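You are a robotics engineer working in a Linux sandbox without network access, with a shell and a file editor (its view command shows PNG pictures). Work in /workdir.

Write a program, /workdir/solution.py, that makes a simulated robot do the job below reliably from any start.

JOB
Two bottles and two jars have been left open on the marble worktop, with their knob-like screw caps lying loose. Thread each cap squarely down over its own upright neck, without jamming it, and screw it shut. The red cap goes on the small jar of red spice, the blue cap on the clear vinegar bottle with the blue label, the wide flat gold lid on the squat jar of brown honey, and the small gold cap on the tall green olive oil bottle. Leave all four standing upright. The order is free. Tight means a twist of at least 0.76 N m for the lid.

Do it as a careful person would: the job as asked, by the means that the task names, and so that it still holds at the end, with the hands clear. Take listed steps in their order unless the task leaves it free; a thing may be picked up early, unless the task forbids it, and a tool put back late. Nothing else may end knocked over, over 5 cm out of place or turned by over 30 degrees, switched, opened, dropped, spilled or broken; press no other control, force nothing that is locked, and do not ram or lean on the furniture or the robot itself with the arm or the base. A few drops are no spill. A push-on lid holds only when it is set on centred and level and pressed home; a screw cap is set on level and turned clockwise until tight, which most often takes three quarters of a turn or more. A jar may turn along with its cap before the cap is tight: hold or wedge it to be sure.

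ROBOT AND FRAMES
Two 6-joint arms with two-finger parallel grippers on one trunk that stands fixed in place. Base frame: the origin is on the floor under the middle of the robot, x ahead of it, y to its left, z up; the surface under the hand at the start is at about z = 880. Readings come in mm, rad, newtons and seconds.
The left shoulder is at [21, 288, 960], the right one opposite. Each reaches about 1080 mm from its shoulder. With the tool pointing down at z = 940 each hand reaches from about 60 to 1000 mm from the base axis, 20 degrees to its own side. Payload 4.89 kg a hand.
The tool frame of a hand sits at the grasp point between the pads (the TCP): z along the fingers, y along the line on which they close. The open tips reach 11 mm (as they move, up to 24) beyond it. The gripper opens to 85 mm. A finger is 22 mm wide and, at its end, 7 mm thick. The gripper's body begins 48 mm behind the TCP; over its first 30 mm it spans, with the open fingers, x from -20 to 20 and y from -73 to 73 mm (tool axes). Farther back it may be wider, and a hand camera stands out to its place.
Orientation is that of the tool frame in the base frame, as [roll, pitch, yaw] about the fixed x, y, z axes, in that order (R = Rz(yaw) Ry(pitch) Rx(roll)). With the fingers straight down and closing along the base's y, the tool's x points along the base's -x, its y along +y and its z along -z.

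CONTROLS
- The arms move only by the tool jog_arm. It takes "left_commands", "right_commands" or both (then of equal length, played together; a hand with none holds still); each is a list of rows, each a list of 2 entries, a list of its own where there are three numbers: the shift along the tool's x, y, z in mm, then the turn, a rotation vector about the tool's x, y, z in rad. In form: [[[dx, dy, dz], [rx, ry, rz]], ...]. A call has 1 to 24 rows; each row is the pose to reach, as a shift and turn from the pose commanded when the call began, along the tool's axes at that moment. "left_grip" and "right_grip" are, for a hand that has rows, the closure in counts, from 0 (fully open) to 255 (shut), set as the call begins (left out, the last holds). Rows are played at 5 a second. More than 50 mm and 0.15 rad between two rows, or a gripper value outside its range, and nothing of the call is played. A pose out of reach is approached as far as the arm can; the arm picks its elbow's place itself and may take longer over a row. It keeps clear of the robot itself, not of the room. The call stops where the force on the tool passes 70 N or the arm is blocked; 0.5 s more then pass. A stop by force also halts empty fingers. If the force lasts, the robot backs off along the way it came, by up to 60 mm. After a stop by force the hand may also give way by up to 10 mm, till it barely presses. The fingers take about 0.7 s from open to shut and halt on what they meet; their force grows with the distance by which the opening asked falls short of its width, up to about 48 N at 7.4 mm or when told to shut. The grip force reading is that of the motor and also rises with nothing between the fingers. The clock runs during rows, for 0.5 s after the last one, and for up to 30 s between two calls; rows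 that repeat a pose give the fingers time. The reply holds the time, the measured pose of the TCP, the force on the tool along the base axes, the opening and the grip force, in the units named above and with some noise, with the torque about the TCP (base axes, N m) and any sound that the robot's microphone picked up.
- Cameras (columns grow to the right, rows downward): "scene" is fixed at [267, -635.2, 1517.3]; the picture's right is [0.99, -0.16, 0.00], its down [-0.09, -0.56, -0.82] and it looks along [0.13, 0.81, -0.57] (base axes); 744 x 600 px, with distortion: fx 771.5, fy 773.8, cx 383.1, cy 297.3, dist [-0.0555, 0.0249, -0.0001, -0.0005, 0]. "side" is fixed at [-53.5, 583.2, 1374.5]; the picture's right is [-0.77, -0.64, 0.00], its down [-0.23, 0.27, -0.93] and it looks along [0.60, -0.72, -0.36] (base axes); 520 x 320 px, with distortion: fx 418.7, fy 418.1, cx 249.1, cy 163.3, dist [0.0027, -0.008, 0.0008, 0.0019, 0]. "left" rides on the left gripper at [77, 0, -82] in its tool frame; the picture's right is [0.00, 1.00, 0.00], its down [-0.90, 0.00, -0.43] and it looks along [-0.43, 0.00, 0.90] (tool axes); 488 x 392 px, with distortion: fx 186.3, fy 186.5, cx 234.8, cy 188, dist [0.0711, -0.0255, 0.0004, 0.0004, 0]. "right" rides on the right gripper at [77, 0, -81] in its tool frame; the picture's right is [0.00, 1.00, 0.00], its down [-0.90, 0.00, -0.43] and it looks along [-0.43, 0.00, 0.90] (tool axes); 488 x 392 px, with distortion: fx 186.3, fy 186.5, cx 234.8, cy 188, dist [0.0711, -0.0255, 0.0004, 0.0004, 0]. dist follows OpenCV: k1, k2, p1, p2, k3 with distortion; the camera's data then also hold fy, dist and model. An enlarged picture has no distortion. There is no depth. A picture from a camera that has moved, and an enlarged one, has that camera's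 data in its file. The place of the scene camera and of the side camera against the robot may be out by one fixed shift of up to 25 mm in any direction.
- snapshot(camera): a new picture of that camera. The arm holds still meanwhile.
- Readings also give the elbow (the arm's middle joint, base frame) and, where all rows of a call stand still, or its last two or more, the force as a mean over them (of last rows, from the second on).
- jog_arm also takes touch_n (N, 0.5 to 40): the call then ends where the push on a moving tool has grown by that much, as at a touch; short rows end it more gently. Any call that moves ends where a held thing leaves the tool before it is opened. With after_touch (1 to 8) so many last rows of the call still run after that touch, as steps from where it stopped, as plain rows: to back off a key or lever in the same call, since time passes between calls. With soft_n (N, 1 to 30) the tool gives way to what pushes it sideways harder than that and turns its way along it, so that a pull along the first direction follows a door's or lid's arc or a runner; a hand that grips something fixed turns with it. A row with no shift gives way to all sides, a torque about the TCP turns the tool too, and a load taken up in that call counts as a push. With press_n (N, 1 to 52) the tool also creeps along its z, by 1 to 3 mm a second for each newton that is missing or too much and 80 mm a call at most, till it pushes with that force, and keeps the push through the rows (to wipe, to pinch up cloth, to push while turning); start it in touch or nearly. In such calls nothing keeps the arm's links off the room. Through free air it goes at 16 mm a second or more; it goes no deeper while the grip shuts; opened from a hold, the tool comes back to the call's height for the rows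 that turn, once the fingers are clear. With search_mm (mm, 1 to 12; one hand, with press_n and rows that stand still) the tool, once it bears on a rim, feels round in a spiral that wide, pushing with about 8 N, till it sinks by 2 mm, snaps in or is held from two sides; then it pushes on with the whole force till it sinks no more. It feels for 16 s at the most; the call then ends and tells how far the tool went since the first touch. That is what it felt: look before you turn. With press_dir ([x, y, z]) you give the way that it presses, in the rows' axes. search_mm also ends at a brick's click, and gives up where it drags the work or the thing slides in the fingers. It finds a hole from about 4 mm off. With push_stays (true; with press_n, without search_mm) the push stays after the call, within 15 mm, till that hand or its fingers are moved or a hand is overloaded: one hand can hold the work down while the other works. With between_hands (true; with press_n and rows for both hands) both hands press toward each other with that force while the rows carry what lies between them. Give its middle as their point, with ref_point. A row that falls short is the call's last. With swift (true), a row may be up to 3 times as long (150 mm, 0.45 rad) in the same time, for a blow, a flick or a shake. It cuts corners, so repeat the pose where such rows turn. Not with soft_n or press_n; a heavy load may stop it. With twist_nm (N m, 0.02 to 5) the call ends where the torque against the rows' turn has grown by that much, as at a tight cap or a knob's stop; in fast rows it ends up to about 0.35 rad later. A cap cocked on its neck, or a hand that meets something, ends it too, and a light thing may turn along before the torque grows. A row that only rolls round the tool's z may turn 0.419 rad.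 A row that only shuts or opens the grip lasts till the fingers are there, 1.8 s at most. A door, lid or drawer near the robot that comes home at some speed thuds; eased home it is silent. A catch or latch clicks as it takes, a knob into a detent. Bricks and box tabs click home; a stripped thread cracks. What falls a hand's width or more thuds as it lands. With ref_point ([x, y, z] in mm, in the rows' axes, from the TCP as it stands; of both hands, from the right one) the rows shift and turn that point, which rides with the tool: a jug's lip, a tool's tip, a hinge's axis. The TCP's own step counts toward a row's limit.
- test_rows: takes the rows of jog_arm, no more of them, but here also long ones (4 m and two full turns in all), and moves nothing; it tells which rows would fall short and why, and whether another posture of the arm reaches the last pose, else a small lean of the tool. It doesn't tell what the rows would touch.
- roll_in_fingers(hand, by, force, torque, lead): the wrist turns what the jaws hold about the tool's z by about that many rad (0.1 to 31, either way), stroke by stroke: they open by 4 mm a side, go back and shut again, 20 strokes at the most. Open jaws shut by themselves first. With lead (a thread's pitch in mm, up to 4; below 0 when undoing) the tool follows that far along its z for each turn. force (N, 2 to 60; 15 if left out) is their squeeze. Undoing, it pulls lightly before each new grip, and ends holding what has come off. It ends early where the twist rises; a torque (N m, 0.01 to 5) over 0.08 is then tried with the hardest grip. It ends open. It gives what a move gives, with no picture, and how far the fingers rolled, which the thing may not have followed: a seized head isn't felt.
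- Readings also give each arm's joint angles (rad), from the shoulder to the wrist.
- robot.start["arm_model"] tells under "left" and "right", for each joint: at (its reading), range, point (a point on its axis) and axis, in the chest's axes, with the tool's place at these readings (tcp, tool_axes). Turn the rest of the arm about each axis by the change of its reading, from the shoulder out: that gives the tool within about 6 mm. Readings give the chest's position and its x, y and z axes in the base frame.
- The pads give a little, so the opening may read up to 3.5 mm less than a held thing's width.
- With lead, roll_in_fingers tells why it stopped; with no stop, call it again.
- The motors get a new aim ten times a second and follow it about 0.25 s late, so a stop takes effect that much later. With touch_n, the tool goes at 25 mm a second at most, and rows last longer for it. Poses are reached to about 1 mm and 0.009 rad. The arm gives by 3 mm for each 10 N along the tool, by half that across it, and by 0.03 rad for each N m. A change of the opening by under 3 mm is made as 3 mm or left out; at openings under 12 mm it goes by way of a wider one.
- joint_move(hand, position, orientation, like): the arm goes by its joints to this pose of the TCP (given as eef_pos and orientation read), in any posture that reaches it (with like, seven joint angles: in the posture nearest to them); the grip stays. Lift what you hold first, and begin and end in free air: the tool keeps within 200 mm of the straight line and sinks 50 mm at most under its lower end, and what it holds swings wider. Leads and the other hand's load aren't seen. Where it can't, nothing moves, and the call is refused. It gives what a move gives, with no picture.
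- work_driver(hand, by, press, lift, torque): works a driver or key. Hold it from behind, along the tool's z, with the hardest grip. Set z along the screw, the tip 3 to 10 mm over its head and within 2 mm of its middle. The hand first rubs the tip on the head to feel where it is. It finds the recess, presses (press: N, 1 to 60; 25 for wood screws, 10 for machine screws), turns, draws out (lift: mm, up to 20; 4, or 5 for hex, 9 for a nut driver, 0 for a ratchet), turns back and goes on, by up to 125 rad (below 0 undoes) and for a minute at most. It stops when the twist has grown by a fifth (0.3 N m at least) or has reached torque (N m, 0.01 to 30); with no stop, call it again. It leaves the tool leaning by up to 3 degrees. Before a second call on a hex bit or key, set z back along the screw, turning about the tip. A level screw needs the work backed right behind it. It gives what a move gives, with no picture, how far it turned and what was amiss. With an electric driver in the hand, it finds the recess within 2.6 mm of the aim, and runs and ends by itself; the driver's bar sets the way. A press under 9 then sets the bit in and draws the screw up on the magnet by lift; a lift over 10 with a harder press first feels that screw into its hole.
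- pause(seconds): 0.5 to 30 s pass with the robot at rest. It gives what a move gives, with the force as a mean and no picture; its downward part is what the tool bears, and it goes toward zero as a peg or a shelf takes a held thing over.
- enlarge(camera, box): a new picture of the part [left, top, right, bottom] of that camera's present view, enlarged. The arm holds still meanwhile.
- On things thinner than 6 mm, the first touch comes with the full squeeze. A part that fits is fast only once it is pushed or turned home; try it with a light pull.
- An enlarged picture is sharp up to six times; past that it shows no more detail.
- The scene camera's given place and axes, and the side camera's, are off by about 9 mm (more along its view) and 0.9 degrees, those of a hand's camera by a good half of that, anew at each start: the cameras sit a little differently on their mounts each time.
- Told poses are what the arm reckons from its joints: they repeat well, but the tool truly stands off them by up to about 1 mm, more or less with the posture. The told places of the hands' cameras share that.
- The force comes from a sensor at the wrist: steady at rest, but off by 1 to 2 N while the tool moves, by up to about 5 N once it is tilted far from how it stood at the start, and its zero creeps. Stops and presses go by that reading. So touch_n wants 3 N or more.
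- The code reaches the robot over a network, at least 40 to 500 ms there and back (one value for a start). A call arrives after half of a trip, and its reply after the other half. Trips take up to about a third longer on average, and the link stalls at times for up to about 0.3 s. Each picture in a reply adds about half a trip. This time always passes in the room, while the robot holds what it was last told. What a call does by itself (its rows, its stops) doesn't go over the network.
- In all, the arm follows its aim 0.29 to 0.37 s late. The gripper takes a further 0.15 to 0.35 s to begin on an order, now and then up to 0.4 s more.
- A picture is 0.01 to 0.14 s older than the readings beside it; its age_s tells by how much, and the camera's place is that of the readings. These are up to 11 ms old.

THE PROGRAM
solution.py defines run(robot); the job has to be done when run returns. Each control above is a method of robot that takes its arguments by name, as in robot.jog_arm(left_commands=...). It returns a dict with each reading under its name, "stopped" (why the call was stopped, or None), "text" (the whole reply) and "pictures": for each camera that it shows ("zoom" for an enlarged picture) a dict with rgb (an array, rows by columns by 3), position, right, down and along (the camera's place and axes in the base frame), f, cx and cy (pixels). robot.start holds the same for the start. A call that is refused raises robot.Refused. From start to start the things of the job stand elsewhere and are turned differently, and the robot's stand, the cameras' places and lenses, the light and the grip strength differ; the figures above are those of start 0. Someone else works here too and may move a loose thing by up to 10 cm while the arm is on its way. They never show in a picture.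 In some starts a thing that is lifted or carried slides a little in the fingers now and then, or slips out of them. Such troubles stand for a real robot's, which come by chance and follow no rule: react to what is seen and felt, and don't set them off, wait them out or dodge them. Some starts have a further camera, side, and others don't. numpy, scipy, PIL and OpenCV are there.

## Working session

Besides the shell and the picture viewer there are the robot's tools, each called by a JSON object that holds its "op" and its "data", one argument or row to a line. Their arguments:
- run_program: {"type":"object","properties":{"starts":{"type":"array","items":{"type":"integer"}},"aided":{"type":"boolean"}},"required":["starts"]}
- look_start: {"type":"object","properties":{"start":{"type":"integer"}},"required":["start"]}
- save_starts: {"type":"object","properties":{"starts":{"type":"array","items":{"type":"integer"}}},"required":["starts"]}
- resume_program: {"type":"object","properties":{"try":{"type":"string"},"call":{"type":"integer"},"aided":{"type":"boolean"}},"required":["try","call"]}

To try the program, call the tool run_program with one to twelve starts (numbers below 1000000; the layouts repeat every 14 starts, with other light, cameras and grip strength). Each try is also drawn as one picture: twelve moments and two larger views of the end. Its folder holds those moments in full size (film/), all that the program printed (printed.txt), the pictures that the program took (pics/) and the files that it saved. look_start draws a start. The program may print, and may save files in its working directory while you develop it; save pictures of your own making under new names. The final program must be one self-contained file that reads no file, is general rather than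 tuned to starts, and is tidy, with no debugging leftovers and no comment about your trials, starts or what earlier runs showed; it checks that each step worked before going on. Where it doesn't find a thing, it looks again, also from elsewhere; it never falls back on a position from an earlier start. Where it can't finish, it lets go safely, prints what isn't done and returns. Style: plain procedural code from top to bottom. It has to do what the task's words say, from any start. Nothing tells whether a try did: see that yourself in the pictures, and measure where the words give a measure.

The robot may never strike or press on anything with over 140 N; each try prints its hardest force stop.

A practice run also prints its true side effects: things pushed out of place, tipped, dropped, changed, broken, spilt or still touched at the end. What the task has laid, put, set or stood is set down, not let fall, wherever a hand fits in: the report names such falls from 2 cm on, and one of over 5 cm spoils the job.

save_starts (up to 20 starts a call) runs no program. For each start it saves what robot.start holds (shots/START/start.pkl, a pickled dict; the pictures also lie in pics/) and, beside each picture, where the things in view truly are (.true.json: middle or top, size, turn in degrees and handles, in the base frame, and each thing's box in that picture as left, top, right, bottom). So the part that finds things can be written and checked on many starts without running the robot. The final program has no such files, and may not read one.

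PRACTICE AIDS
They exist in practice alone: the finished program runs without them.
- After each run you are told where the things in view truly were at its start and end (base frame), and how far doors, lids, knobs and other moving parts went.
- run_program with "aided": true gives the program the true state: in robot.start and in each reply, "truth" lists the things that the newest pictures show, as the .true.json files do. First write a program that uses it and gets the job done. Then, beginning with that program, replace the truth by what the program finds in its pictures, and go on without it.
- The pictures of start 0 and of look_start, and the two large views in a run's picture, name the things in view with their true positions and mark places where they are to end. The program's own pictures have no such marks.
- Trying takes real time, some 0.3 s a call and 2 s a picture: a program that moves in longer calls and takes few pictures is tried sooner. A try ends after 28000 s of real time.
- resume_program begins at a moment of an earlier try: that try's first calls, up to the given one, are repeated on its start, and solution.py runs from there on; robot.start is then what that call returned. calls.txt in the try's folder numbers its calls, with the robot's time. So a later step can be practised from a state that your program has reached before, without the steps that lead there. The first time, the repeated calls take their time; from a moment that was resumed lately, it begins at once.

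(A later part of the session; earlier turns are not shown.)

```bash
cd /workdir/dev; cat src/e_plan.py src/f_look.py
```

```text
# ---------------------------------------------------------------- planning

def rolled(hand, place):
    """Joint angles and tool axes for all rolls of a hand that points down, in clockwise order."""
    q = np.vstack([inverse(hand, place, DOWN), inverse(hand, place, turn('z', 1.0) @ DOWN)])
    q = np.tile(q[np.argmax(np.isfinite(q[:, 0]))], (ROLLS, 1))
    q[:, 5] = -SIDE[hand] * ROLL_STEP * (np.arange(ROLLS) - (ROLLS - 1) / 2)
    return q, forward(hand, q)[1]


def column(state, place):
    """Places from this one straight up to over the tallest bottle."""
    lift = max(state['table'] + HIGH - place[2], 0)
    return np.linspace(place, place + lift * UP, 2 + int(lift / 25))


def room_by_roll(state, hand, place, gap, but):
    """Tool axes for all rolls at a place, and the room that the hand has there and on its way down."""
    axes = rolled(hand, place)[1]
    posts = posts_around(state, but)
    return axes, np.array([gap_to_posts(arm_balls(hand, inverse(hand, column(state, place), a), gap), posts).min()
                           for a in axes])


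def plan_look(state, hand, name, roll):
    """The lowest pose, with the last joint near roll, that has the camera straight over a thing and room round it."""
    top = state['table'] + looks_of(state, name)[0]
    camera = CAMERA_PLACE + CAMERA_AXES @ state['mount'][hand][:3]
    now = state['aim'][hand][1]
    rolls = [turn('z', a + np.arctan2(-now[1, 0], -now[0, 0])) @ DOWN for a in np.radians(np.arange(0, 360, 15))]
    options = []
    for distance, axes in itertools.product(range(165, 440, 30), rolls):
        place = np.append(state['place'][name], top + distance) - axes @ camera
        q = inverse(hand, place, axes)[0]
        if np.isfinite(q).all():
            options.append((distance + 25 * abs(q[5] - roll), place, axes))
    for _, place, axes in sorted(options, key=lambda option: option[0]):
        if room_for(state, hand, inverse(hand, column(state, place), axes)).min() > 25:
            return place, axes
    raise RuntimeError(f'there is no room to look at the {name}')


def cap_grip(state, cap, xy, bottom):
    """The TCP for fingers round a cap whose lower edge is that high over the worktop."""
    return np.append(xy, state['table'] + bottom + 3 + tip_reach(CAPS[cap]['width']))


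def cap_pose(state, cap, xy, axes, lean=0.0, on_side=False):
    """The pose of fingers, leaning out of these axes, round a cap on the worktop."""
    halves = np.array([CAPS[cap]['height'], CAPS[cap]['width']])[::-1 if on_side else 1] / 2
    depths = np.minimum(halves - 3 - 10 * abs(np.sin(lean)), 7)
    tips = np.append(xy, state['table'] + halves[0] - depths[0]) + np.sign(lean) * depths[1] * axes[:, 0]
    axes = axes @ turn('y', lean)
    return tips - tip_reach(CAPS[cap]['width']) * axes[:, 2], axes


def plan_pick(state, hand, cap, xy, leans=(0.0,), facing=None):
    """The axes that give the open fingers most room round a cap at all these leans, and that room."""
    rolls = rolled(hand, cap_grip(state, cap, xy, 0))[1]
    if facing is not None:
        rolls = [turn('z', facing + half_turn) @ DOWN for half_turn in (0, np.pi)]
    posts, other = posts_around(state, [cap]), arm_balls(OTHER[hand], ASIDE, 85)
    options = []
    for axes in rolls:
        poses = [cap_pose(state, cap, xy, axes, lean, facing is not None) for lean in leans]
        q = np.vstack([inverse(hand, column(state, place), leaning) for place, leaning in poses])
        if np.isfinite(q).all():
            balls = arm_balls(hand, q, CAPS[cap]['width'] + 16)
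            room = np.min([gap_to_posts(balls, posts), gap_to_own_arm(balls) - 10, gap_to_arm(balls, other) - 50,
                           gap_to_level(balls, state['front'] + FREE_DEPTH + 30, state['table'] + 100)])
            options.append((min(room, 30) - abs(q[0, 5] - joints_of(state, hand)[5]), axes, room))
    return max(options, key=lambda option: option[0], default=(0, DOWN, -np.inf))[1:]


def plan_spot(state, hand, cap, leans):
    """A place near its vessel, in the row where the caps lay, and axes in which to set a cap down with room."""
    vessel = next(name for name in VESSELS if VESSELS[name]['cap'] == cap)
    spots = itertools.product(state['front'] + np.array([5, -20]), range(-350, 351, 25))
    options = []
    for xy in sorted(map(np.array, spots), key=lambda xy: abs(xy[1] - state['place'][vessel][1]) - 2 * xy[0]):
        axes, room = plan_pick(state, hand, cap, xy, leans)
        disc = np.append(xy, state['table'])[None], CAPS[cap]['width'] / 2
        options.append((xy, axes, min(room, gap_to_posts(disc, posts_around(state)))))
        if options[-1][2] > 15:
            break
    xy, axes, room = max(options, key=lambda option: option[2])
    if room < 3:
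        raise RuntimeError(f'there is no free spot for the {cap}')
    return xy, axes


def plan_seat(state, hand, name):
    """The axes that give the fingers most room as they leave a cap on its neck, and that room."""
    cap = VESSELS[name]['cap']
    place = cap_grip(state, cap, state['place'][name], VESSELS[name]['height'] - CAPS[cap]['depth'])
    axes, room = room_by_roll(state, hand, place, CAPS[cap]['width'] + 12, [name, cap])
    detour = np.nan_to_num(np.abs(rolled(hand, place)[0][:, 5] - joints_of(state, hand)[5]))
    best = np.argmax(np.minimum(room, 30) - detour)
    return axes[best], room[best]


def longest_run(good):
    """The indices of the longest run of true values."""
    edges = np.flatnonzero(np.diff(np.concatenate([[0], good, [0]]))).reshape(-1, 2)
    return np.arange(*max(edges, key=lambda run: run[1] - run[0], default=(0, 0)))


def holding_axes(heading, tilt, camera_up):
    z = np.array([np.cos(heading) * np.cos(tilt), np.sin(heading) * np.cos(tilt), -np.sin(tilt)])
    y = camera_up * np.array([np.sin(heading), -np.cos(heading), 0])
    return np.column_stack([np.cross(y, z), y, z])


def holding_places(state, name, axes, height):
    """The holding hand's TCP round a vessel, drawn back from it, and high over that."""
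    width = VESSELS[name]['width']
    closed = np.append(state['place'][name], state['table'] + height) - (tip_reach(width) - 11) * axes[:, 2]
    back = closed - (width / 2 + 45) * axes[:, 2] * [1, 1, 0] / np.hypot(*axes[:2, 2])
    lowest = min(height - 60, height + 100 * axes[2, 0])
    return closed, back, back + (215 - lowest) * UP


def side_holds(state, name, holder, gap):
    """The easiest ways for a hand to take a vessel from the side: (ease, tool axes, height, joint angles)."""
    vessel = VESSELS[name]
    posts, own = posts_around(state, [name, vessel['cap']]), posts_of(state, [name])
    headings = np.radians(np.arange(-80, 81, 10))
    if name == 'oil bottle':
        headings = [a for a in state['faces'] + np.arange(-2, 3) * np.pi / 2 if abs(a) < 1.75]
    holds = []
    for heading, tilt, camera_up, height, flip in itertools.product(
            headings, np.radians([4, 8, 13, 20, 30]), (1, -1), vessel['grips'], (-1, 1)):
        axes = holding_axes(heading, tilt, camera_up)
        closed, back, high = holding_places(state, name, axes, height)
        q = inverse(holder, np.vstack([np.linspace(closed, back, 5), np.linspace(back, high, 8)]), axes, flip)
        bend = np.abs(np.abs(q[:, 4]) - 1.5).max()
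        if np.isnan(q).any() or np.abs(np.diff(q, axis=0)).max() > 0.5 or bend > 1.1 or q[:, 3].max() > 2.3:
            continue
        centres, radii = balls = arm_balls(holder, q, gap)
        room = min(gap_to_posts(balls, posts).min(), 2 * gap_to_level(balls, 230, state['table']).min(),
                   gap_to_level(balls, state['place'][name][0] + 70, state['table'] + 175).min() + 20,
                   gap_to_level((centres[-1], radii), 230, state['table'] + 175) + 7,
                   gap_to_posts((centres[:, FINGER_BALLS:], radii[FINGER_BALLS:]), own).min() + 10)
        if room > 8 and gap_to_own_arm(balls).min() > 10:
            failures = sum(np.abs(q[0] - failed).max() < 0.3 for failed in state['failed'][holder])
            ease = min(room, 20) - 3 * abs(heading) - 5 * tilt + 6 * abs(np.sin(q[0, 4])) - 20 * failures
            holds.append((ease, axes, height, q))
    return sorted(holds, key=lambda hold: -hold[0])[:150]


def plans_for(state, name, capper):
    """Ways for one hand to turn a vessel's cap while the other holds the vessel, each with a score."""
    vessel, holder = VESSELS[name], OTHER[capper]
    cap = vessel['cap']
    place = cap_grip(state, cap, state['place'][name], vessel['height'] - CAPS[cap]['depth'])
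    capper_room = room_by_roll(state, capper, place, CAPS[cap]['width'] + 12, [name, cap])[1]
    if capper_room.max() < 12:
        return []
    capper_balls = [arm_balls(capper, rolled(capper, place + rise * UP)[0], CAPS[cap]['width'] + 12)
                    for rise in (0, 20, 45)]
    waiting = [arm_balls(capper, posture, 85) for posture in RESTS]
    gap = min(85, vessel['width'] + 24)
    plans = []
    for ease, axes, height, q in side_holds(state, name, holder, gap):
        holder_balls = arm_balls(holder, q[0], vessel['width'])
        between = np.min([gap_to_arm(balls, holder_balls) for balls in capper_balls], 0)
        run = longest_run((capper_room > 12) & (between > 8))
        if len(run) < 8:
            continue
        rolls = run[max(len(run) - STROKE, 0) // 2:][:STROKE]
        passing = np.minimum([gap_to_arm(arm_balls(holder, q, gap), balls).min() for balls in waiting], 120)
        if passing.max() > 40:
            score = ease + 0.5 * len(rolls) + min(between[rolls].min(), 20) + 0.1 * passing.max()
            plans.append(dict(score=score, name=name, cap=cap, capper=capper, holder=holder, gap=gap, axes=axes,
                              height=height, way=q, rolls=rolls, wait=RESTS[passing.argmax()]))
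    return plans


def plan_closing(state, name):
    """The best plan for a vessel in which the holder has a way past the waiting capper; None if there is none."""
    plans = [plan for capper in HANDS for plan in plans_for(state, name, capper)]
    for plan in sorted(plans, key=lambda plan: -plan['score']):
        if swing_route(state, plan['holder'], ASIDE, plan['way'][-1], arm_balls(plan['capper'], plan['wait'], 85)):
            return plan
    return None


def neck_grip(state, name, xy):
    """The TCP for fingers round a vessel's top, and their opening on the way there."""
    vessel = VESSELS[name]
    return cap_grip(state, vessel['cap'], xy, vessel['height'] - 16), CAPS[vessel['cap']]['width'] + 14


def plan_shift(state, crowded):
    """The vessel, hand, tool axes and new place, near where it was found, that give a crowded thing most room."""
    def crowding(places):
        return sum(max(0, 180 - np.linalg.norm(places[name] - places[crowded])) ** 2 * vessel['height']
                   for name, vessel in VESSELS.items() if name != crowded)

    options = []
    movable = [name for name in VESSELS if name in state['tight'] or name not in state['capped']]
    for name, angle in itertools.product(movable, np.radians(np.arange(110, 251, 20))):
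        spot = state['home'][name] + 42 * np.array([np.cos(angle), np.sin(angle)])
        way = np.insert(np.linspace(state['place'][name], spot, 8), 2, state['table'], axis=1)[:, None]
        room = gap_to_posts((way, VESSELS[name]['outline'][0][0]), posts_around(state, [name]))
        gain = crowding(state['place']) - crowding({**state['place'], name: spot})
        if gain > 0 and room.min() > min(15, room[0] - 1) and spot[0] > state['front'] - 15:
            options.append((gain, name, spot))
    for (_, name, spot), hand in itertools.product(sorted(options, key=lambda option: -option[0]), HANDS):
        place, gap = neck_grip(state, name, state['place'][name])
        axes, room = room_by_roll(state, hand, place, gap, [name])
        there = neck_grip(state, name, spot)[0]
        room = np.minimum(room, [room_for(state, hand, inverse(hand, column(state, there), a), [name], gap).min()
                                 for a in axes])
        if room.max() > 12:
            return name, hand, axes[room.argmax()], spot
    raise RuntimeError(f'no room can be made round the {crowded}')


# ---------------------------------------------------------------- looking round

def look_with_both(state, poses, zoom, middle):
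    """Take both hands, high over everything, to their poses, and a picture from each."""
    paths = {hand: crossing(hand, state['aim'][hand], poses[hand]) + [poses[hand]] * 2 for hand in HANDS}
    if play(state, paths, **{hand + '_grip': 0 for hand in HANDS if hand not in state['carried']}):
        raise RuntimeError('a hand was stopped on its way')
    return [picture(state, hand, zoom, middle) for hand in HANDS]


def calibrate(state):
    """Find how the hands' cameras sit on their mounts, from views of the marble at several rolls and leans."""
    views = []
    for shift in (0, 50):
        for x, y, roll, lean in ((330, 230, 0, -0.35), (570, 230, 0, 0.44), (430, 360, 0, 0), (430, 220, 1.5, 0),
                                 (430, 220, 0, 0), (430, 220, -1.5, 0), (430, 220, -2.7, 0)):
            poses = {hand: (np.array([x, SIDE[hand] * (y + shift), WORKTOP + 395]),
                            turn('z', SIDE[hand] * roll) @ turn('y', lean) @ DOWN) for hand in HANDS}
            views += look_with_both(state, poses, 2, (-0.185, 0, 1))
        mounts = {hand: fit_mount([view for view in views if view['hand'] == hand]) for hand in HANDS}
        if all(mount is not None for mount in mounts.values()):
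            state['mount'] = mounts
            state['table'] = WORKTOP + np.mean([mount[6] for mount in mounts.values()])
            return
    raise RuntimeError('the cameras could not be calibrated')


def survey(state):
    """Find the vessels and the loose caps, looking again from elsewhere if need be. Returns what doesn't show."""
    views = []
    for x, shift in ((480, 0), (390, 60), (540, -50)):
        for y in (320, 180, 40):
            poses = {hand: (np.array([x, y + shift - 450 * (hand == 'right'), state['table'] + 410]), DOWN)
                     for hand in HANDS}
            views += look_with_both(state, poses, 1.4, (-0.1, 0, 1))
        found, missing = find_all(state, views)
        if not missing:
            break
    for name in VESSELS:
        if name in missing or VESSELS[name]['cap'] in missing:
            # The cap may have come off this neck, or fallen onto it.
            capped = state['capped'] ^ {name}
            found_so, missing_so = find_all({**state, 'capped': capped}, views)
            if len(missing_so) < len(missing):
                found, missing, state['capped'] = found_so, missing_so, capped
    state['tight'] &= state['capped']
    state['askew'] &= state['capped']
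    for name, xy in found.items():
        if name not in state['place'] or np.linalg.norm(xy - state['place'][name]) > 15:
            state['home'][name] = xy
    state['place'] = {name: xy for name, xy in state['place'].items() if name in VESSELS} | found
    if found.keys() & CAPS.keys():
        state.setdefault('front', np.median([xy[0] for name, xy in found.items() if name in CAPS]) - 5)
    return missing


def look_down(state, hand, name, roll=None):
    """A picture from straight over a thing, the middle of its rings, and how clearly they show."""
    top, rings = looks_of(state, name)[:2]
    travel(state, hand, *plan_look(state, hand, name, joints_of(state, hand)[5] if roll is None else roll))
    view = picture(state, hand, 3 if rings[1] > 25 else 4, UP)
    return view, *ring_search(state, [view], state['place'][name], state['table'] + top, rings, 12, 0.25)


def sight(state, hand, name, roll=None):
    """Note just where a vessel is; fail if it has been moved."""
    thought = state['place'][name]
    for _ in range(3):
        view, xy, roundness = look_down(state, hand, name, roll)
        if roundness < 0.18 or np.linalg.norm(xy - thought) > 8:
            break
        off_centre = np.linalg.norm(xy - state['place'][name])
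        state['place'][name] = xy
        if off_centre < 4:
            if name == 'oil bottle':
                state['faces'] = squareness(state, view, xy)
            return
    raise RuntimeError(f'the {name} is no longer where it was seen')


def sight_cap(state, hand, cap):
    """Note just where a loose cap is. Returns whether it lies as it did at first and, on its side, how it faces."""
    view, xy, roundness = look_down(state, hand, cap)
    middle, facing = box_of(state, view, cap)
    if facing is not None:
        state['place'][cap] = middle
        return False, facing
    if roundness < 0.18 or np.linalg.norm(xy - state['place'][cap]) > 8:
        raise RuntimeError(f'the {cap} is no longer where it was seen')
    state['place'][cap] = xy
    shades = shades_of(state, view, cap, xy)
    return np.sqrt(np.mean((shades - state['shades'].setdefault(cap, shades)) ** 2)) < 0.11, None


def trim_mount(state, hand, name):
    """Take out what is left of a camera's sideways error, from looks at one neck under three rolls."""
    rows, seen = [], []
    for roll in (-2.1, 0, 2.1):
        sight(state, hand, name, roll)
        rows.append(np.hstack([np.eye(2), state['aim'][hand][1][:2, :2]]))
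        seen.append(state['place'][name])
    fit, misfit = np.linalg.lstsq(np.vstack(rows), np.concatenate(seen))[:2]
    if len(misfit) == 0 or misfit[0] > 4:
        raise RuntimeError(f'the {name} did not stay in place')
    state['mount'][hand][:3] -= np.append(fit[2:], 0) @ CAMERA_AXES
    state['place'][name] = fit[:2]
    state['trimmed'].add(hand)
```

```bash
cd /workdir/dev; cat src/g_steps.py; cat mk.sh dbg.py; cat t18.py
```

```text
# ---------------------------------------------------------------- picking up and setting down

def shut_on(state, hand, name, width):
    if not width - 5 < grip(state, hand, 0) < width + 3:
        raise RuntimeError(f'the fingers missed the {name}')


def come_down(state, hand, name, place, axes, gap):
    """Bring the open fingers down round a thing."""
    travel(state, hand, place + 35 * UP, axes, [name], gap)
    settle(state, hand, place + 35 * UP, axes)
    if glide(state, hand, place, axes, 3, touch_n=5):
        raise RuntimeError(f'the fingers met something on their way down to the {name}')


def set_down(state, hand, place, axes, gap):
    """Lower what the hand holds until the worktop bears it, and let it go."""
    glide(state, hand, place - 3 * UP, axes, 1.5, touch_n=4)
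    grip(state, hand, gap)


def make_room(state, crowded):
    """Move a vessel a little, by its top, so that the hands have room at a crowded thing."""
    name, hand, axes, spot = plan_shift(state, crowded)
    rest(state, OTHER[hand])
    sight(state, hand, name)
    place, gap = neck_grip(state, name, state['place'][name])
    come_down(state, hand, name, place, axes, gap)
    shut_on(state, hand, name, gap - 16)
    glide(state, hand, place + 7 * UP, axes, 2)
    glide(state, hand, np.append(spot, place[2] + 7), axes, 3, touch_n=6)
    state['place'][name] = state['aim'][hand][0][:2]
    set_down(state, hand, np.append(state['place'][name], place[2]), axes, gap)


def pick_cap(state, hand, cap, lean=0.0, facing=None):
    axes, room = plan_pick(state, hand, cap, state['place'][cap], [lean], facing)
    if room < 2:
        raise RuntimeError(f'there is no room for the fingers at the {cap}')
    place, axes = cap_pose(state, cap, state['place'][cap], axes, lean, facing is not None)
    come_down(state, hand, cap, place, axes, CAPS[cap]['width'] + 16)
    shut_on(state, hand, cap, CAPS[cap]['width'])
    state['carried'][hand] = cap
    del state['place'][cap]
    rise(state, hand, 70)


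def put_cap_down(state, hand, lean=0.0, on_side=False):
    """Set the cap in a hand down on a free spot; if on its side, then so that a leaning hand can take it there."""
    cap = state['carried'][hand]
    xy, axes = plan_spot(state, hand, cap, [lean, LEAN] if on_side else [lean])
    place, axes = cap_pose(state, cap, xy, axes, lean, on_side)
    rest(state, OTHER[hand])
    travel(state, hand, place + 25 * UP, axes)
    set_down(state, hand, place, axes, CAPS[cap]['width'] + 8)
    state['place'][cap] = xy
    del state['carried'][hand]


def fetch_cap(state, hand, cap, facing):
    """Take a cap that is crowded or lies on its side to a free spot. Leaning the other way there lays it flat."""
    leans = [lean for lean in (LEAN, LEAN / 2, 0.0)
             if plan_pick(state, hand, cap, state['place'][cap], [lean], facing)[1] > 3]
    if not leans:
        rest(state, hand)
        return make_room(state, cap)
    pick_cap(state, hand, cap, leans[0], facing)
    if facing is not None and leans[0] == LEAN:
        return put_cap_down(state, hand, -LEAN)
    put_cap_down(state, hand, leans[0], facing is not None)


def pass_cap(state, giver):
    """Turn a cap over: the other hand takes it from the opposite side, high over the worktop."""
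    taker, cap = OTHER[giver], state['carried'][giver]
    width = CAPS[cap]['width']
    rise(state, giver, HIGH)
    swing(state, giver, GIVING)
    place, axes = pose_of(state, giver)
    place += (2 * tip_reach(width) + 4 - CAPS[cap]['height']) * axes[:, 2]
    axes = axes @ turn('z', SIDE[giver] * np.pi / 2) @ turn('x', np.pi)
    back = place - 80 * axes[:, 2]
    swing(state, taker, inverse(taker, back, axes)[0])
    grip(state, taker, width + 16)
    settle(state, taker, back, axes)
    try:
        if glide(state, taker, place, axes, 4, touch_n=5):
            raise RuntimeError(f'the fingers met something on their way to the {cap}')
        shut_on(state, taker, cap, width)
        state['carried'] = {taker: cap}
    finally:
        grip(state, giver if taker in state['carried'] else taker, width + 16)
        glide(state, taker, back, axes, 10)


# ---------------------------------------------------------------- setting a cap on

def press(state, hand, rows):
    """Creep down and push lightly for the time of so many rows. Returns how high the TCP then is."""
    play(state, {hand: [state['aim'][hand]] * rows}, press_n=6)
    return pose_of(state, hand)[0][2]


def sink(state, hand, lowest):
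    """Creep down until the hand bears on something, or is under the lowest height. Returns how high it then is."""
    before, height = np.inf, pose_of(state, hand)[0][2]
    while lowest < height < before - 1:
        before, height = height, press(state, hand, 8)
    return height


def feel_down(state, hand, place, axes):
    """Lower the cap from just over a place until it bears. Returns the TCP then, and toward which side it bears."""
    rise(state, hand, place[2] + 5 - state['table'])
    glide(state, hand, place + 5 * UP, axes, 10)
    settle(state, hand, place + 5 * UP, axes)
    idle = torque_of(state, hand)
    if sink(state, hand, place[2] - 20) < place[2] - 20:
        raise RuntimeError('no neck was felt under the cap')
    lever = np.cross(UP, torque_of(state, hand) - idle)[:2]
    return pose_of(state, hand)[0], lever / max(np.linalg.norm(lever), 0.01)


def seat_cap(state, hand, name):
    """Lower the cap level over the neck. A touch beside the middle tells the rim's height, and each touch
    on the rim tells more about where the neck may be; the cap is tried at the likeliest place."""
    cap = state['carried'][hand]
    sight(state, hand, name)
    seen = cap_grip(state, cap, state['place'][name], VESSELS[name]['height'])
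    axes = plan_seat(state, hand, name)[0]
    beside = seen + 4 * axes[:, 0] + 2 * UP
    travel(state, hand, beside + 35 * UP, axes, [name])
    on_rim = feel_down(state, hand, beside, axes)[0][2]
    offsets = ring_kernel(0, 5, 0.2)[0]
    places, belief = seen[:2] + np.dstack([offsets.real, offsets.imag]), np.exp(-np.abs(offsets) ** 2 / 5)
    for _ in range(16):
        likeliest = places.reshape(-1, 2)[cv2.GaussianBlur(belief, (0, 0), 3).argmax()]
        touch, side = feel_down(state, hand, np.append(likeliest, on_rim), axes)
        if touch[2] < on_rim - 4:
            grip(state, hand, CAPS[cap]['width'] + 12)
            del state['carried'][hand]
            state['capped'].add(name)
            state['turned'][name] = 0
            return
        belief *= 0.05 + ramp((places - touch[:2]) @ side, 0, 1)
    raise RuntimeError(f'the {cap} would not go over the neck')


def put_cap_on(state, name):
    """Carry a vessel's cap to its neck, or first to where it can be taken squarely."""
    cap = VESSELS[name]['cap']
    room = {hand: min(plan_pick(state, hand, cap, state['place'][cap])[1], plan_seat(state, hand, name)[1])
            for hand in HANDS}
    hand = max(HANDS, key=lambda hand: np.clip(room[hand], 5, 15) + SIDE[hand] * state['place'][cap][1] / 400)
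    rest(state, OTHER[hand])
    upright, facing = sight_cap(state, hand, cap)
    if room[hand] < 5 or facing is not None:
        return fetch_cap(state, hand, cap, facing)
    pick_cap(state, hand, cap)
    if not upright:
        return pass_cap(state, hand)
    seat_cap(state, hand, name)


# ---------------------------------------------------------------- holding a vessel

def hold_vessel(state, plan):
    """Bring the holding hand down in front of the vessel and, after a last look, close it round the vessel."""
    name, holder, axes = plan['name'], plan['holder'], plan['axes']
    rest(state, holder)
    rest(state, plan['capper'], plan['wait'])
    state['failed'][holder].append(plan['way'][0])
    swing(state, holder, plan['way'][-1])
    grip(state, holder, plan['gap'])
    state['hold'] = dict(plan, places=holding_places(state, name, axes, plan['height']))
    back = state['hold']['places'][1]
    glide(state, holder, back + 110 * UP, axes, 20)
    if glide(state, holder, back, axes, 5, touch_n=7):
        raise RuntimeError(f'the hand met something in front of the {name}')
    sight(state, plan['capper'], name)
    if name == 'oil bottle' and np.cos(4 * (state['faces'] - np.arctan2(axes[1, 2], axes[0, 2]))) < 0.8:
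        raise RuntimeError(f'the {name} has been turned')
    closed, back, _ = state['hold']['places'] = holding_places(state, name, axes, plan['height'])
    settle(state, holder, back, axes)
    if glide(state, holder, closed, axes, 4, touch_n=6):
        raise RuntimeError(f'the fingers met something on their way to the {name}')
    settle(state, holder, closed, axes)
    grip(state, holder, VESSELS[name]['width'] + 4)
    shut_on(state, holder, name, VESSELS[name]['width'])
    state['failed'][holder].pop()


def release_vessel(state):
    """Open the holding hand and take it back and up the way it came."""
    hold = state['hold']
    holder, axes = hold['holder'], hold['axes']
    _, back, high = hold['places']
    grip(state, holder, hold['gap'])
    glide(state, holder, np.append(back[:2], max(back[2], state['aim'][holder][0][2])), axes, 12)
    glide(state, holder, high, axes, 25)
    state['hold'] = None


def withdraw(state):
    """Take both hands out of the way, whatever they were in the middle of; a loose cap stays in its hand."""
    for hand in HANDS:
        if points_down(state, hand):
            if hand not in state['carried'] and state['now'][hand + '_gripper_force'] > 15:
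                grip(state, hand, opening_of(state, hand) + 12)
            rise(state, hand, HIGH)
    if state['hold']:
        rest(state, state['hold']['capper'], state['hold']['wait'])
        release_vessel(state)
    for hand in sorted(HANDS, key=lambda hand: points_down(state, hand)):
        rest(state, hand)


# ---------------------------------------------------------------- screwing a cap on

def over_neck(state, plan, bottom):
    """The TCP for fingers round a cap whose lower edge is that high over the rim, and the tool axes of a stroke."""
    name = plan['name']
    place = cap_grip(state, plan['cap'], state['place'][name], VESSELS[name]['height'] + bottom)
    return place, rolled(plan['capper'], place)[1][plan['rolls']]


def roll_index(state, hand, stroke):
    return int(np.argmax([np.trace(axes.T @ pose_of(state, hand)[1]) for axes in stroke]))


def twist(state, hand, poses, limit, **options):
    """Turn through these poses. Returns whether the twist has grown by the limit."""
    stopped = play(state, {hand: poses}, twist_nm=limit, **options)
    if stopped and 'torque grew' not in state['now']['text']:
        raise RuntimeError(f'the {hand} hand was stopped while it turned a cap')
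    return bool(stopped)


def regrip(state, plan, place, stroke, end):
    """Open the fingers a little, roll to one end of a stroke, and shut them level on the cap."""
    hand, cap = plan['capper'], plan['cap']
    grip(state, hand, CAPS[cap]['width'] + 12)
    start = roll_index(state, hand, stroke)
    order = np.linspace(start, end, abs(end - start) + 1).round().astype(int)
    poses = line(state['aim'][hand], (place, stroke[start])) + [(place, stroke[k]) for k in order]
    if play(state, {hand: poses + poses[-1:]}):
        raise RuntimeError(f'the {hand} hand was stopped on its way')
    settle(state, hand, place, stroke[end])
    shut_on(state, hand, cap, CAPS[cap]['width'])


def tighten(state, plan):
    """Turn slowly on. Returns whether the cap has taken its twist, or has stood firm while the grip slipped."""
    hand, cap = plan['capper'], CAPS[plan['cap']]
    idle, firm = torque_of(state, hand)[2], 0
    for _ in range(6):
        place, axes = state['aim'][hand]
        wanting = cap['twist'] - (torque_of(state, hand)[2] - idle)
        if wanting < 0.03 or twist(state, hand, [(place, axes @ turn('z', 0.01 * k)) for k in range(1, 16)], wanting):
            return True
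        if firm or torque_of(state, hand)[2] - idle > cap['firm']:
            firm += 1
        if firm == 3:
            break
    return firm > 0


def screw_down(state, plan):
    """Turn the cap clockwise, stroke by stroke, until the twist rises; then slowly on. Returns whether it got tight."""
    name, cap, hand = plan['name'], plan['cap'], plan['capper']
    place, stroke = over_neck(state, plan, 1.5 - CAPS[cap]['depth'])
    come_down(state, hand, name, place, stroke[0], CAPS[cap]['width'] + 12)
    while state['turned'][name] < 15:
        regrip(state, plan, place, stroke, 0)
        press(state, hand, 4)
        level = np.append(place[:2], state['aim'][hand][0][2])
        snug = twist(state, hand, [(level, axes) for axes in stroke[1:]], 0.15, press_n=6)
        state['turned'][name] += max(roll_index(state, hand, stroke), 1) * ROLL_STEP
        if snug and state['turned'][name] < 2.5:
            return False
        if snug:
            regrip(state, plan, place, stroke, 0)
            if tighten(state, plan):
                return True
    return False


def top_of_cap(state, plan):
    """Feel, with shut fingers, how far the top of the cap is over the vessel's rim."""
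    hand, rim = plan['capper'], VESSELS[plan['name']]['height']
    grip(state, hand, CAPS[plan['cap']]['width'] + 12)
    rise(state, hand, rim + 50)
    grip(state, hand, 0)
    on_rim = state['table'] + rim + tip_reach(0)
    top = sink(state, hand, on_rim - 4) - on_rim
    rise(state, hand, rim + 60)
    return top


def close_vessel(state, plan):
    """Screw down a cap that sits on its neck, and check that it ends as low as a tight one does."""
    name = plan['name']
    hold_vessel(state, plan)
    sight(state, plan['capper'], name)
    if not (screw_down(state, plan) and -3 < top_of_cap(state, plan) < 6.5):
        state['askew'].add(name)
        raise RuntimeError(f"the {plan['cap']} did not go on squarely")
    state['tight'].add(name)


def take_cap_off(state, plan):
    """Undo a cap that did not go on well and lift it off, so that it can be set on anew."""
    name, cap, hand = plan['name'], plan['cap'], plan['capper']
    hold_vessel(state, plan)
    place, stroke = over_neck(state, plan, 25)
    travel(state, hand, place, stroke[-1], [name])
    top = top_of_cap(state, plan)
    if top < -3:
        state['capped'].remove(name)
        raise RuntimeError(f'there is no cap on the {name}')
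    place = over_neck(state, plan, max(top - CAPS[cap]['height'], -CAPS[cap]['depth']) + 1.5)[0]
    come_down(state, hand, name, place, stroke[-1], CAPS[cap]['width'] + 12)
    for _ in range(8):
        regrip(state, plan, place, stroke, len(stroke) - 1)
        twist(state, hand, [(place, axes) for axes in stroke[-2::-1]], 1.6)
        if not glide(state, hand, place + 24 * UP, state['aim'][hand][1], 1.5, touch_n=6):
            state['capped'].remove(name)
            state['carried'][hand] = cap
            return
    raise RuntimeError(f'the {cap} will not come off')


# ---------------------------------------------------------------- the job

def next_step(state, missing):
    """Work on an open vessel that the hands have room for, or make room. One that gave trouble waits for the rest."""
    names = [name for name in VESSELS if name not in state['tight'] and VESSELS[name]['cap'] not in missing]
    if not names or any(name in VESSELS for name in missing):
        raise RuntimeError('no sight of the ' + ' or the '.join(missing))
    for hand, name in (('left', 'oil bottle'), ('right', 'vinegar bottle')):
        if hand not in state['trimmed']:
            rest(state, OTHER[hand])
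            trim_mount(state, hand, name)
    name = min(names, key=lambda name: (state['setbacks'][name], name not in state['capped']))
    state['setbacks'][name] += 1
    plan = plan_closing(state, name)
    if not plan:
        make_room(state, name)
    elif name not in state['capped']:
        put_cap_on(state, name)
    elif name in state['askew']:
        take_cap_off(state, plan)
    else:
        close_vessel(state, plan)
    state['setbacks'][name] -= 1


def one_round(state):
    """Look round and take the next step. Returns whether there is nothing more to do."""
    if state['mount']:
        withdraw(state)
    else:
        calibrate(state)
    state['missing'] = survey(state)
    if state['carried']:
        put_cap_down(state, *state['carried'])
    elif state['round'] >= ROUNDS - 3 or (len(state['tight']) == len(VESSELS)):
        withdraw(state)
        return True
    else:
        next_step(state, state['missing'])
    return False


def run(robot):
    state = dict(robot=robot, now=robot.start, table=WORKTOP, mount=None, trimmed=set(), place={}, home={}, missing=[],
                 shades={}, carried={}, capped=set(), askew=set(), tight=set(), turned=dict.fromkeys(VESSELS, 0),
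                 setbacks=dict.fromkeys(VESSELS, 0), hold=None, failed={hand: [] for hand in HANDS})
    state['aim'] = {hand: pose_of(state, hand) for hand in HANDS}
    for state['round'] in range(ROUNDS):
        try:
            if one_round(state):
                break
        except (RuntimeError, robot.Refused) as trouble:
            print('Trouble:', trouble)
    for name, vessel in VESSELS.items():
        done = name in state['tight'] and name not in state['missing']
        print(f"The {vessel['cap']} is {'tight' if done else 'NOT known to be tight'} on the {name}.")
#!/bin/bash
cd /workdir/dev; cat src/[a-h]_*.py dbg.py "$@" > ../solution.py; python3 -m py_compile ../solution.py && wc -l ../solution.py


import pickle, traceback, sys, re
np.set_printoptions(suppress=True, linewidth=200)
DBG_VIEWS = []
DBG_MAX_TROUBLES = 4
DBG_LOG = open('log.txt', 'w', buffering=1)
DBG_S = {'n': 0, 'truth': {}, 'troubles': 0}
_print = print
def L(*a): _print(*a, file=DBG_LOG)
def print(*a):
    L('PRINT', *a); _print(*a)
    if str(a[0]).startswith('Trouble'):
        L('TB', ' < '.join(f'{f.name}:{f.lineno}' for f in traceback.extract_tb(sys.exc_info()[2])[::-1]))
        DBG_S['state']['robot'].snapshot(camera='scene')
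        DBG_S['troubles'] += 1
        if DBG_S['troubles'] >= DBG_MAX_TROUBLES: raise ValueError('stop')
def DBG_truth(r, near=None):
    out = []
    for t in r.get('truth') or []:
        n = t['name']
        if n == 'egg': continue
        if n == 'lid': n = {32: 'blue', 39: 'red', 60: 'LID', 33: 'gold'}.get(int(round(max(t['size']))), 'lid?' + str(t['size']))
        v = (*t.get('centre', t.get('top', [0, 0, 0])), t.get('yaw', 0), t.get('tilt', 0))
        old = DBG_S['truth'].get(n)
        if old is None or max(abs(a - b) for a, b in zip(v, old)) >= 1:
            DBG_S['truth'][n] = v
            if old is None: out.append(f'{n[:9]}=({",".join(f"{x:.0f}" for x in v)})'); continue
            d = max(abs(a - b) for a, b in zip(v[:3], old[:3]))
            out.append(f'{n[:9]}{"!" if d > 8 else ":"}({",".join(f"{x:.0f}" for x in v)})')
    return ' '.join(out)
class DBG_Robot:
    def __init__(self, robot):
        self.r = robot; self.start = robot.start; self.Refused = robot.Refused
        L('T', DBG_truth(robot.start))
    def __getattr__(self, name):
        def call(**k):
            DBG_S['n'] += 1
            who = [f.name for f in traceback.extract_stack()[:-1] if f.filename.endswith('solution.py') and not f.name.startswith(('DBG', '<', 'run', 'one_round', 'next_step', 'play', 'wrapped', 'close_vessel', 'put_cap_on'))]
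            opts = {a: (round(b, 2) if isinstance(b, float) else b) for a, b in k.items() if not a.endswith('commands') and a not in ('box', 'position', 'orientation')}
            if 'like' in opts: opts['like'] = np.delete(np.round(opts['like'], 2), 2).tolist()
            try: r = getattr(self.r, name)(**k)
            except self.Refused as e:
                L('C', DBG_S['n'], '/'.join(who), name, opts, 'REFUSED', e); raise
            s = ''
            if 'left_eef_pos' in r and name in ('jog_arm', 'joint_move'):
                for h in HANDS:
                    if h + '_commands' in k or k.get('hand') == h:
                        s += f" {h[0].upper()}{r[h + '_eef_pos']} y{r[h + '_orientation'][2]:.2f} F{r[h + '_force']} T{r[h + '_wrist_torque'][2]} g{r[h + '_finger_gap']}/{r[h + '_gripper_force']:.0f}"
                    else:
                        s += f" ({h[0]} F{np.linalg.norm(r[h + '_force']):.0f} g{r[h + '_finger_gap']:.0f})"
            txt = [l for l in r['text'].split('\n') if l.strip() and not l.startswith(('left_', 'right_', 'chest', 'clock', 'left joints', 'right joints'))]
            L('C', DBG_S['n'], r.get('clock'), '/'.join(who), opts if opts else '', s, DBG_truth(r), txt if txt and name != 'enlarge' else '')
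            return r
        return call
def DBG_wrap(name, after):
    inner = globals()[name]
    def wrapped(*a, **k):
        out = inner(*a, **k); after(out, *a); return out
    globals()[name] = wrapped
def DBG_view(view, state, *a):
    DBG_S['state'] = state
    v = {k: x for k, x in view.items() if k != 'rgb'}
    v.update(png=cv2.imencode('.png', view['rgb'])[1], clock=state['now']['clock'], caller=sys._getframe(2).f_code.co_name, call=DBG_S['n'],
             place=dict(state['place']), capped=set(state['capped']), carried=dict(state['carried']), table=state['table'],
             mount={h: m.copy() for h, m in (state['mount'] or {}).items()}, truth=dict(DBG_S['truth']))
    DBG_VIEWS.append(v)
def DBG_plan(P, state, name):
    if not P: return L('PLAN', name, None)
    z = P['axes'][:, 2]
    L('PLAN', name, f"{P['capper']}: {P['score']:.0f} az{np.degrees(np.arctan2(z[1],z[0])):.0f} t{np.degrees(np.arcsin(-z[2])):.0f} u{P['axes'][2,0]:.0f} h{P['height']} n{len(P['rolls'])} w{P['wait'][0]}", P['way'][-1].round(2))
def DBG_ring(out, state, views, xy, *a):
    if len(views) == 1: L('SIGHT', out[0].round(1), (out[0] - xy).round(1), round(out[1], 2))
    else: DBG_S.setdefault('cands', []).append(f'{out[1]:.2f}@{out[0][0]:.0f},{out[0][1]:.0f}')
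DBG_wrap('picture', DBG_view)
DBG_wrap('plan_closing', DBG_plan)
DBG_wrap('ring_search', DBG_ring)
DBG_wrap('find', lambda out, state, views, name, found: L('FIND', name, None if out is None else out.round(1), *DBG_S.pop('cands', [])))
DBG_wrap('fit_mount', lambda out, views: L('MOUNT', None if out is None else out.round(4)))
DBG_wrap('plan_shift', lambda out, *a: L('SHIFT', out[0], out[1], out[3].round(1)))
DBG_wrap('top_of_cap', lambda out, *a: L('TOP', round(out, 1)))
DBG_wrap('tighten', lambda out, *a: L('TIGHTEN', out))
DBG_wrap('trim_mount', lambda out, state, hand, name: L('TRIM', hand, state['mount'][hand].round(3), state['place'][name].round(1), state.get('faces')))
def DBG_feel(out, state, hand, place, axes):
    L('FEEL', (out[0] - place).round(1), 'side', out[1].round(2), 'T', torque_of(state, hand), 'F', state['now'][hand + '_force'], 'at', out[0].round(1))
DBG_wrap('feel_down', DBG_feel)
def DBG_shades(out, state, view, cap, xy):
    if cap in state['shades']: L('UNLIKE', cap, round(np.sqrt(np.mean((out - state['shades'][cap]) ** 2)), 3))
DBG_wrap('shades_of', DBG_shades)
DBG_wrap('sight_cap', lambda out, state, hand, cap: L('LIE', cap, out, 'truth', DBG_S['truth'].get({'blue cap': 'blue', 'red cap': 'red', 'gold lid': 'LID', 'small gold cap': 'gold'}[cap])))
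DBG_wrap('plan_spot', lambda out, *a: L('SPOT', out[0], out[1][:, 0].round(2)))
DBG_run = run
def run(robot):
    try: DBG_run(DBG_Robot(robot))
    except Exception:
        L('CRASH', traceback.format_exc()); _print(traceback.format_exc()[-300:])
    pickle.dump(DBG_VIEWS, open('views.pkl', 'wb'))
exec(open('/workdir/dev/t11.py').read().split("if __name__")[0])
import multiprocessing as mp
src=open('src/d_see.py').read()
exec(src[src.index('def find(state'):src.index('def find_all')].replace("return xy if likeness > 0.028 and colourful > (0.18 if name in CAPS else 0.3) else None","return xy,likeness,colourful").replace('def find(','def find2('))
def job(d):
    vs=load(d); out=[]; groups=[]; g=[]
    for v in vs:
        if v['caller'] in('look_with_both','<listcomp>') and v['mount'] and (not g or v['call']-g[-1]['call']<=2) and len(g)<6: g.append(v)
        else:
            if len(g)==6: groups.append(g)
            g=[v] if v['caller'] in('look_with_both','<listcomp>') and v['mount'] else []
    front=None
    for g in groups[:14]:
        st=dict(mount=g[0]['mount'],table=g[0]['table'],capped=g[0]['capped'],carried=g[0]['carried'])
        if front: st['front']=front
        found={}
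        for name in THINGS:
            xy,l,c=find2(st,g,name,found)
            absent=name in [VESSELS[n]['cap'] for n in st['capped']]+list(st['carried'].values())
            if not absent: found[name]=xy
            out.append((name,absent,round(float(l),3),round(float(c),2),d[-11:],xy.round()))
        if not front: front=np.median([found[c][0] for c in CAPS])-5
    return out
if __name__=='__main__':
    R=sum(mp.Pool(4).map(job,['/workdir/runs/026_start25','/workdir/runs/026_start33']+sorted(glob.glob('/workdir/runs/030_*'))),[])
    for name in THINGS:
        p=sorted([r for r in R if r[0]==name and not r[1]],key=lambda r:r[2]); a=sorted([r for r in R if r[0]==name and r[1]],key=lambda r:-r[2])
        print(name,len(p),'weakest present',[r[2:] for r in p[:3]]); print('     ',len(a),'strongest absent',[r[2:] for r in a[:3]])
```

```bash
cd /workdir/dev; cat t11.py | head -30; grep -n "FIND spice\|FIND red\|PRINT\|LIE" ../runs/030_start13/log.txt | head -80
```

```text
import pickle,glob,sys
for f in ('a_head','b_geom','c_move','d_see'): exec(open(f'/workdir/dev/src/{f}.py').read())
np.set_printoptions(suppress=True,linewidth=200,precision=2)
def load(d):
    vs=[v for v in pickle.load(open(d+'/views.pkl','rb')) if not isinstance(v,str)]
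    for v in vs: v['rgb']=cv2.imdecode(v['png'],1)
    return vs
def profile(state, view, cap, xy):
    radii, angles = np.linspace(0.1, 0.9, 17) * CAPS[cap]['width'] / 2, np.linspace(0, 2 * np.pi, 60, endpoint=False)
    ring = radii[:, None] * np.exp(1j * angles)
    points = np.stack(np.broadcast_arrays(xy[0] + ring.real, xy[1] + ring.imag, state['table'] + CAPS[cap]['height']), -1)
    pixels = project(view, state['mount'][view['hand']], points).astype(np.float32)
    levels = np.log(np.median(cv2.remap(view['rgb'], pixels, None, cv2.INTER_LINEAR), 1) + 25.0)
    return levels - levels.mean(0)
def caplooks(d):
    out=[]
    for v in load(d):
        if v['caller'] not in ('sight','looks') or not v['mount']: continue
        c=mounted(v,v['mount'][v['hand']])[0]
        for cap in CAPS:
            if cap in v['place'] and np.linalg.norm(v['place'][cap]-c[:2])<6:
                st=dict(mount=v['mount'],table=v['table'],capped=set())
                top,rings=looks_of(st,cap)[:2]
                xy,r=ring_search(st,[v],v['place'][cap],st['table']+top,rings,12,0.25)
                out.append((cap,d,v,st,xy,r))
    return out
if __name__=='__main__':
    P={c:[] for c in CAPS}
    for d in sorted(glob.glob('/workdir/runs/01[89]*'))+['/workdir/runs/024_start29']:
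        for cap,d,v,st,xy,r in caplooks(d): P[cap].append((d[-11:],r,profile(st,v,cap,xy)))
36:FIND spice jar [306.4 -86.4] 0.57@306,-86 0.21@333,-29 0.57@306,-86 0.57@306,-86
40:FIND red cap [320.  -10.4] 0.87@320,-10 0.31@655,-299 0.30@652,-243 0.23@321,-8
70:LIE blue cap (np.True_, None) truth (320.0, -150.0, 889.0, 90.0, 0)
81:PRINT Trouble: the blue cap has slipped out of the fingers
101:FIND spice jar [305.5 -86.3] 0.58@306,-86 0.22@331,-30 0.58@306,-86 0.22@331,-30
105:FIND red cap [319.4 -10.5] 0.87@319,-10 0.20@321,-8 0.23@326,-3 0.18@294,-74
113:LIE red cap (np.True_, None) truth (320.0, -10.0, 889.0, 90.0, 0)
121:PRINT Trouble: the red cap has slipped out of the fingers
137:FIND spice jar [305.1 -86.8] 0.60@305,-87 0.60@305,-87 0.22@389,12 0.25@616,-249
141:FIND red cap [387.3   8.3] 0.87@387,8 0.17@391,11 0.19@294,-74 0.13@395,-31
149:LIE small gold cap (np.True_, None) truth (330.0, 220.0, 890.0, 90.0, 0)
160:PRINT Trouble: the small gold cap has slipped out of the fingers
176:FIND spice jar [305.1 -86.6] 0.60@305,-87 0.60@305,-87 0.21@389,14 0.60@305,-87
180:FIND red cap [387.6   8.3] 0.87@388,8 0.19@393,13 0.18@294,-73 0.15@394,-31
193:FIND spice jar [304.6 -86.4] 0.60@305,-86 0.07@373,-9 0.58@305,-87 0.15@541,-246
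197:FIND red cap [387.7   8.7] 0.86@388,9 0.10@378,49 0.09@299,-104 0.09@389,1
210:FIND spice jar [304.6 -86.4] 0.60@305,-86 0.07@399,32 0.52@305,-86 0.13@546,-247
214:FIND red cap [387.7   8.7] 0.83@388,9 0.16@388,9 0.10@392,-28 0.08@300,-105
218:FIND spice jar [304.6 -86.4] 0.60@305,-86 0.07@399,32 0.52@305,-86 0.13@546,-247
222:FIND red cap [387.7   8.7] 0.83@388,9 0.16@388,9 0.10@392,-28 0.08@300,-105
230:LIE gold lid (np.True_, None) truth (330.0, 100.0, 887.0, 90.0, 0)
238:PRINT Trouble: the gold lid has slipped out of the fingers
254:FIND spice jar [305.6 -86.5] 0.61@306,-87 0.61@306,-87 0.21@389,13 0.61@306,-87
258:FIND red cap [387.6   8.4] 0.87@388,8 0.19@390,11 0.18@293,-73 0.11@292,-110
271:FIND spice jar [305.2 -86.2] 0.61@305,-86 0.07@373,-11 0.59@305,-87 0.07@373,-11
275:FIND red cap [387.8   8.7] 0.86@388,9 0.10@378,49 0.09@298,-105 0.09@389,2
288:FIND spice jar [305.2 -86.2] 0.61@305,-86 0.06@398,31 0.58@305,-87 0.05@402,-44
292:FIND red cap [387.7   8.7] 0.83@388,9 0.16@388,9 0.11@392,-28 0.08@298,-106
296:FIND spice jar [305.2 -86.2] 0.61@305,-86 0.06@398,31 0.58@305,-87 0.05@402,-44
300:FIND red cap [387.7   8.7] 0.83@388,9 0.16@388,9 0.11@392,-28 0.08@298,-106
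308:LIE blue cap (np.False_, None) truth (364.0, -279.0, 889.0, -23.0, 180)
337:FIND spice jar [305.6 -86.3] 0.62@306,-86 0.62@306,-86 0.20@389,13 0.62@306,-86
341:FIND red cap [387.4   8.5] 0.87@387,9 0.18@394,13 0.17@294,-73 0.14@394,-31
354:FIND spice jar [304.8 -86.2] 0.61@305,-86 0.07@372,-9 0.58@305,-87 0.07@372,-9
358:FIND red cap [387.5   8.7] 0.86@388,9 0.10@378,50 0.09@298,-106 0.09@389,1
371:FIND spice jar [304.8 -86.2] 0.61@305,-86 0.07@400,31 0.58@305,-87 0.05@399,-23
375:FIND red cap [387.5   8.6] 0.83@388,9 0.15@388,9 0.11@392,-29 0.09@299,-106
379:FIND spice jar [304.8 -86.2] 0.61@305,-86 0.07@400,31 0.58@305,-87 0.05@399,-23
383:FIND red cap [387.5   8.6] 0.83@388,9 0.15@388,9 0.11@392,-29 0.09@299,-106
391:LIE blue cap (np.False_, None) truth (325.0, -275.0, 889.0, -27.0, 180)
429:FIND spice jar [305.1 -86.4] 0.62@305,-86 0.21@388,12 0.62@305,-86 0.61@305,-86
432:FIND red cap [387.7   8.3] 0.88@388,8 0.18@389,10 0.18@294,-73 0.14@394,-29
445:FIND spice jar [304.9 -86.2] 0.61@305,-86 0.07@372,-10 0.58@305,-87 0.07@372,-10
448:FIND red cap [387.7   8.7] 0.86@388,9 0.10@378,49 0.09@300,-105 0.10@389,1
461:FIND spice jar [304.9 -86.2] 0.60@305,-86 0.07@398,31 0.58@305,-87 0.05@396,-24
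464:FIND red cap [387.7   8.5] 0.83@388,9 0.16@388,9 0.11@391,-30 0.08@299,-106
468:FIND spice jar [304.9 -86.2] 0.60@305,-86 0.07@398,31 0.58@305,-87 0.05@396,-24
471:FIND red cap [387.7   8.5] 0.83@388,9 0.16@388,9 0.11@391,-30 0.08@299,-106
492:FIND spice jar [305.4 -86.2] 0.61@305,-86 0.22@389,13 0.61@305,-86 0.61@305,-86
496:FIND red cap [387.4   8.4] 0.87@387,8 0.18@392,11 0.17@292,-71 0.15@393,-31
509:FIND spice jar [305.  -86.1] 0.60@305,-86 0.07@382,30 0.57@305,-87 0.06@374,-10
513:FIND red cap [387.6   8.6] 0.86@388,9 0.10@379,50 0.09@298,-105 0.09@389,3
526:FIND spice jar [305.  -86.1] 0.60@305,-86 0.06@399,32 0.51@305,-86 0.57@305,-87
530:FIND red cap [387.5   8.5] 0.83@388,9 0.16@388,9 0.11@392,-29 0.09@299,-105
534:FIND spice jar [305.  -86.1] 0.60@305,-86 0.06@399,32 0.51@305,-86 0.57@305,-87
538:FIND red cap [387.5   8.5] 0.83@388,9 0.16@388,9 0.11@392,-29 0.09@299,-105
546:LIE blue cap (np.True_, None) truth (326.0, -225.0, 889.0, -13.0, 0)
617:FIND spice jar [305.1 -86.1] 0.61@305,-86 0.21@389,14 0.56@305,-85 0.61@305,-86
620:FIND red cap [387.6   8.4] 0.88@388,8 0.19@391,11 0.17@293,-73 0.13@394,-30
633:FIND spice jar [304.8 -85.9] 0.60@305,-86 0.07@374,-10 0.56@305,-85 0.07@374,-10
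636:FIND red cap [387.7   8.7] 0.86@388,9 0.10@381,49 0.09@300,-105 0.10@389,2
649:FIND spice jar [304.8 -86. ] 0.60@305,-86 0.07@399,32 0.56@305,-85 0.05@395,-21
652:FIND red cap [387.6   8.6] 0.83@388,9 0.16@388,9 0.11@392,-29 0.08@301,-105
656:FIND spice jar [304.8 -86. ] 0.60@305,-86 0.07@399,32 0.56@305,-85 0.05@395,-21
659:FIND red cap [387.6   8.6] 0.83@388,9 0.16@388,9 0.11@392,-29 0.08@301,-105
674:FIND spice jar [305.5 -86.7] 0.59@305,-87 0.21@389,14 0.53@305,-85 0.25@617,-249
677:FIND red cap [387.7   8.6] 0.88@388,9 0.18@390,11 0.16@294,-72 0.13@394,-30
690:FIND spice jar [304.9 -86.4] 0.60@305,-86 0.07@373,-10 0.57@305,-87 0.06@375,23
693:FIND red cap [387.8   8.8] 0.86@388,9 0.10@378,49 0.10@299,-105 0.09@390,-0
706:FIND spice jar [304.9 -86.4] 0.60@305,-86 0.06@399,32 0.57@305,-87 0.05@391,-20
709:FIND red cap [387.7   8.7] 0.83@388,9 0.16@388,9 0.11@392,-29 0.09@298,-105
713:FIND spice jar [304.9 -86.4] 0.60@305,-86 0.06@399,32 0.57@305,-87 0.05@391,-20
716:FIND red cap [387.7   8.7] 0.83@388,9 0.16@388,9 0.11@392,-29 0.09@298,-105
724:LIE red cap (np.True_, None) truth (388.0, 9.0, 889.0, 102.0, 0)
771:FIND spice jar [302.  -86.2] 0.77@302,-86 0.77@302,-86 0.77@302,-86 0.24@305,-80
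786:FIND spice jar [302.6 -85.9] 0.79@303,-86 0.79@303,-86 0.79@303,-86 0.47@303,-87
801:FIND spice jar [302.6 -85.9] 0.79@303,-86 0.79@303,-86 0.79@303,-86 0.47@303,-87
807:FIND spice jar [302.6 -85.9] 0.79@303,-86 0.79@303,-86 0.79@303,-86 0.47@303,-87
824:FIND spice jar [302.  -86.2] 0.77@302,-86 0.77@302,-86 0.77@302,-86 0.24@303,-80
839:FIND spice jar [302.6 -85.8] 0.78@303,-86 0.78@303,-86 0.78@303,-86 0.47@303,-87
```

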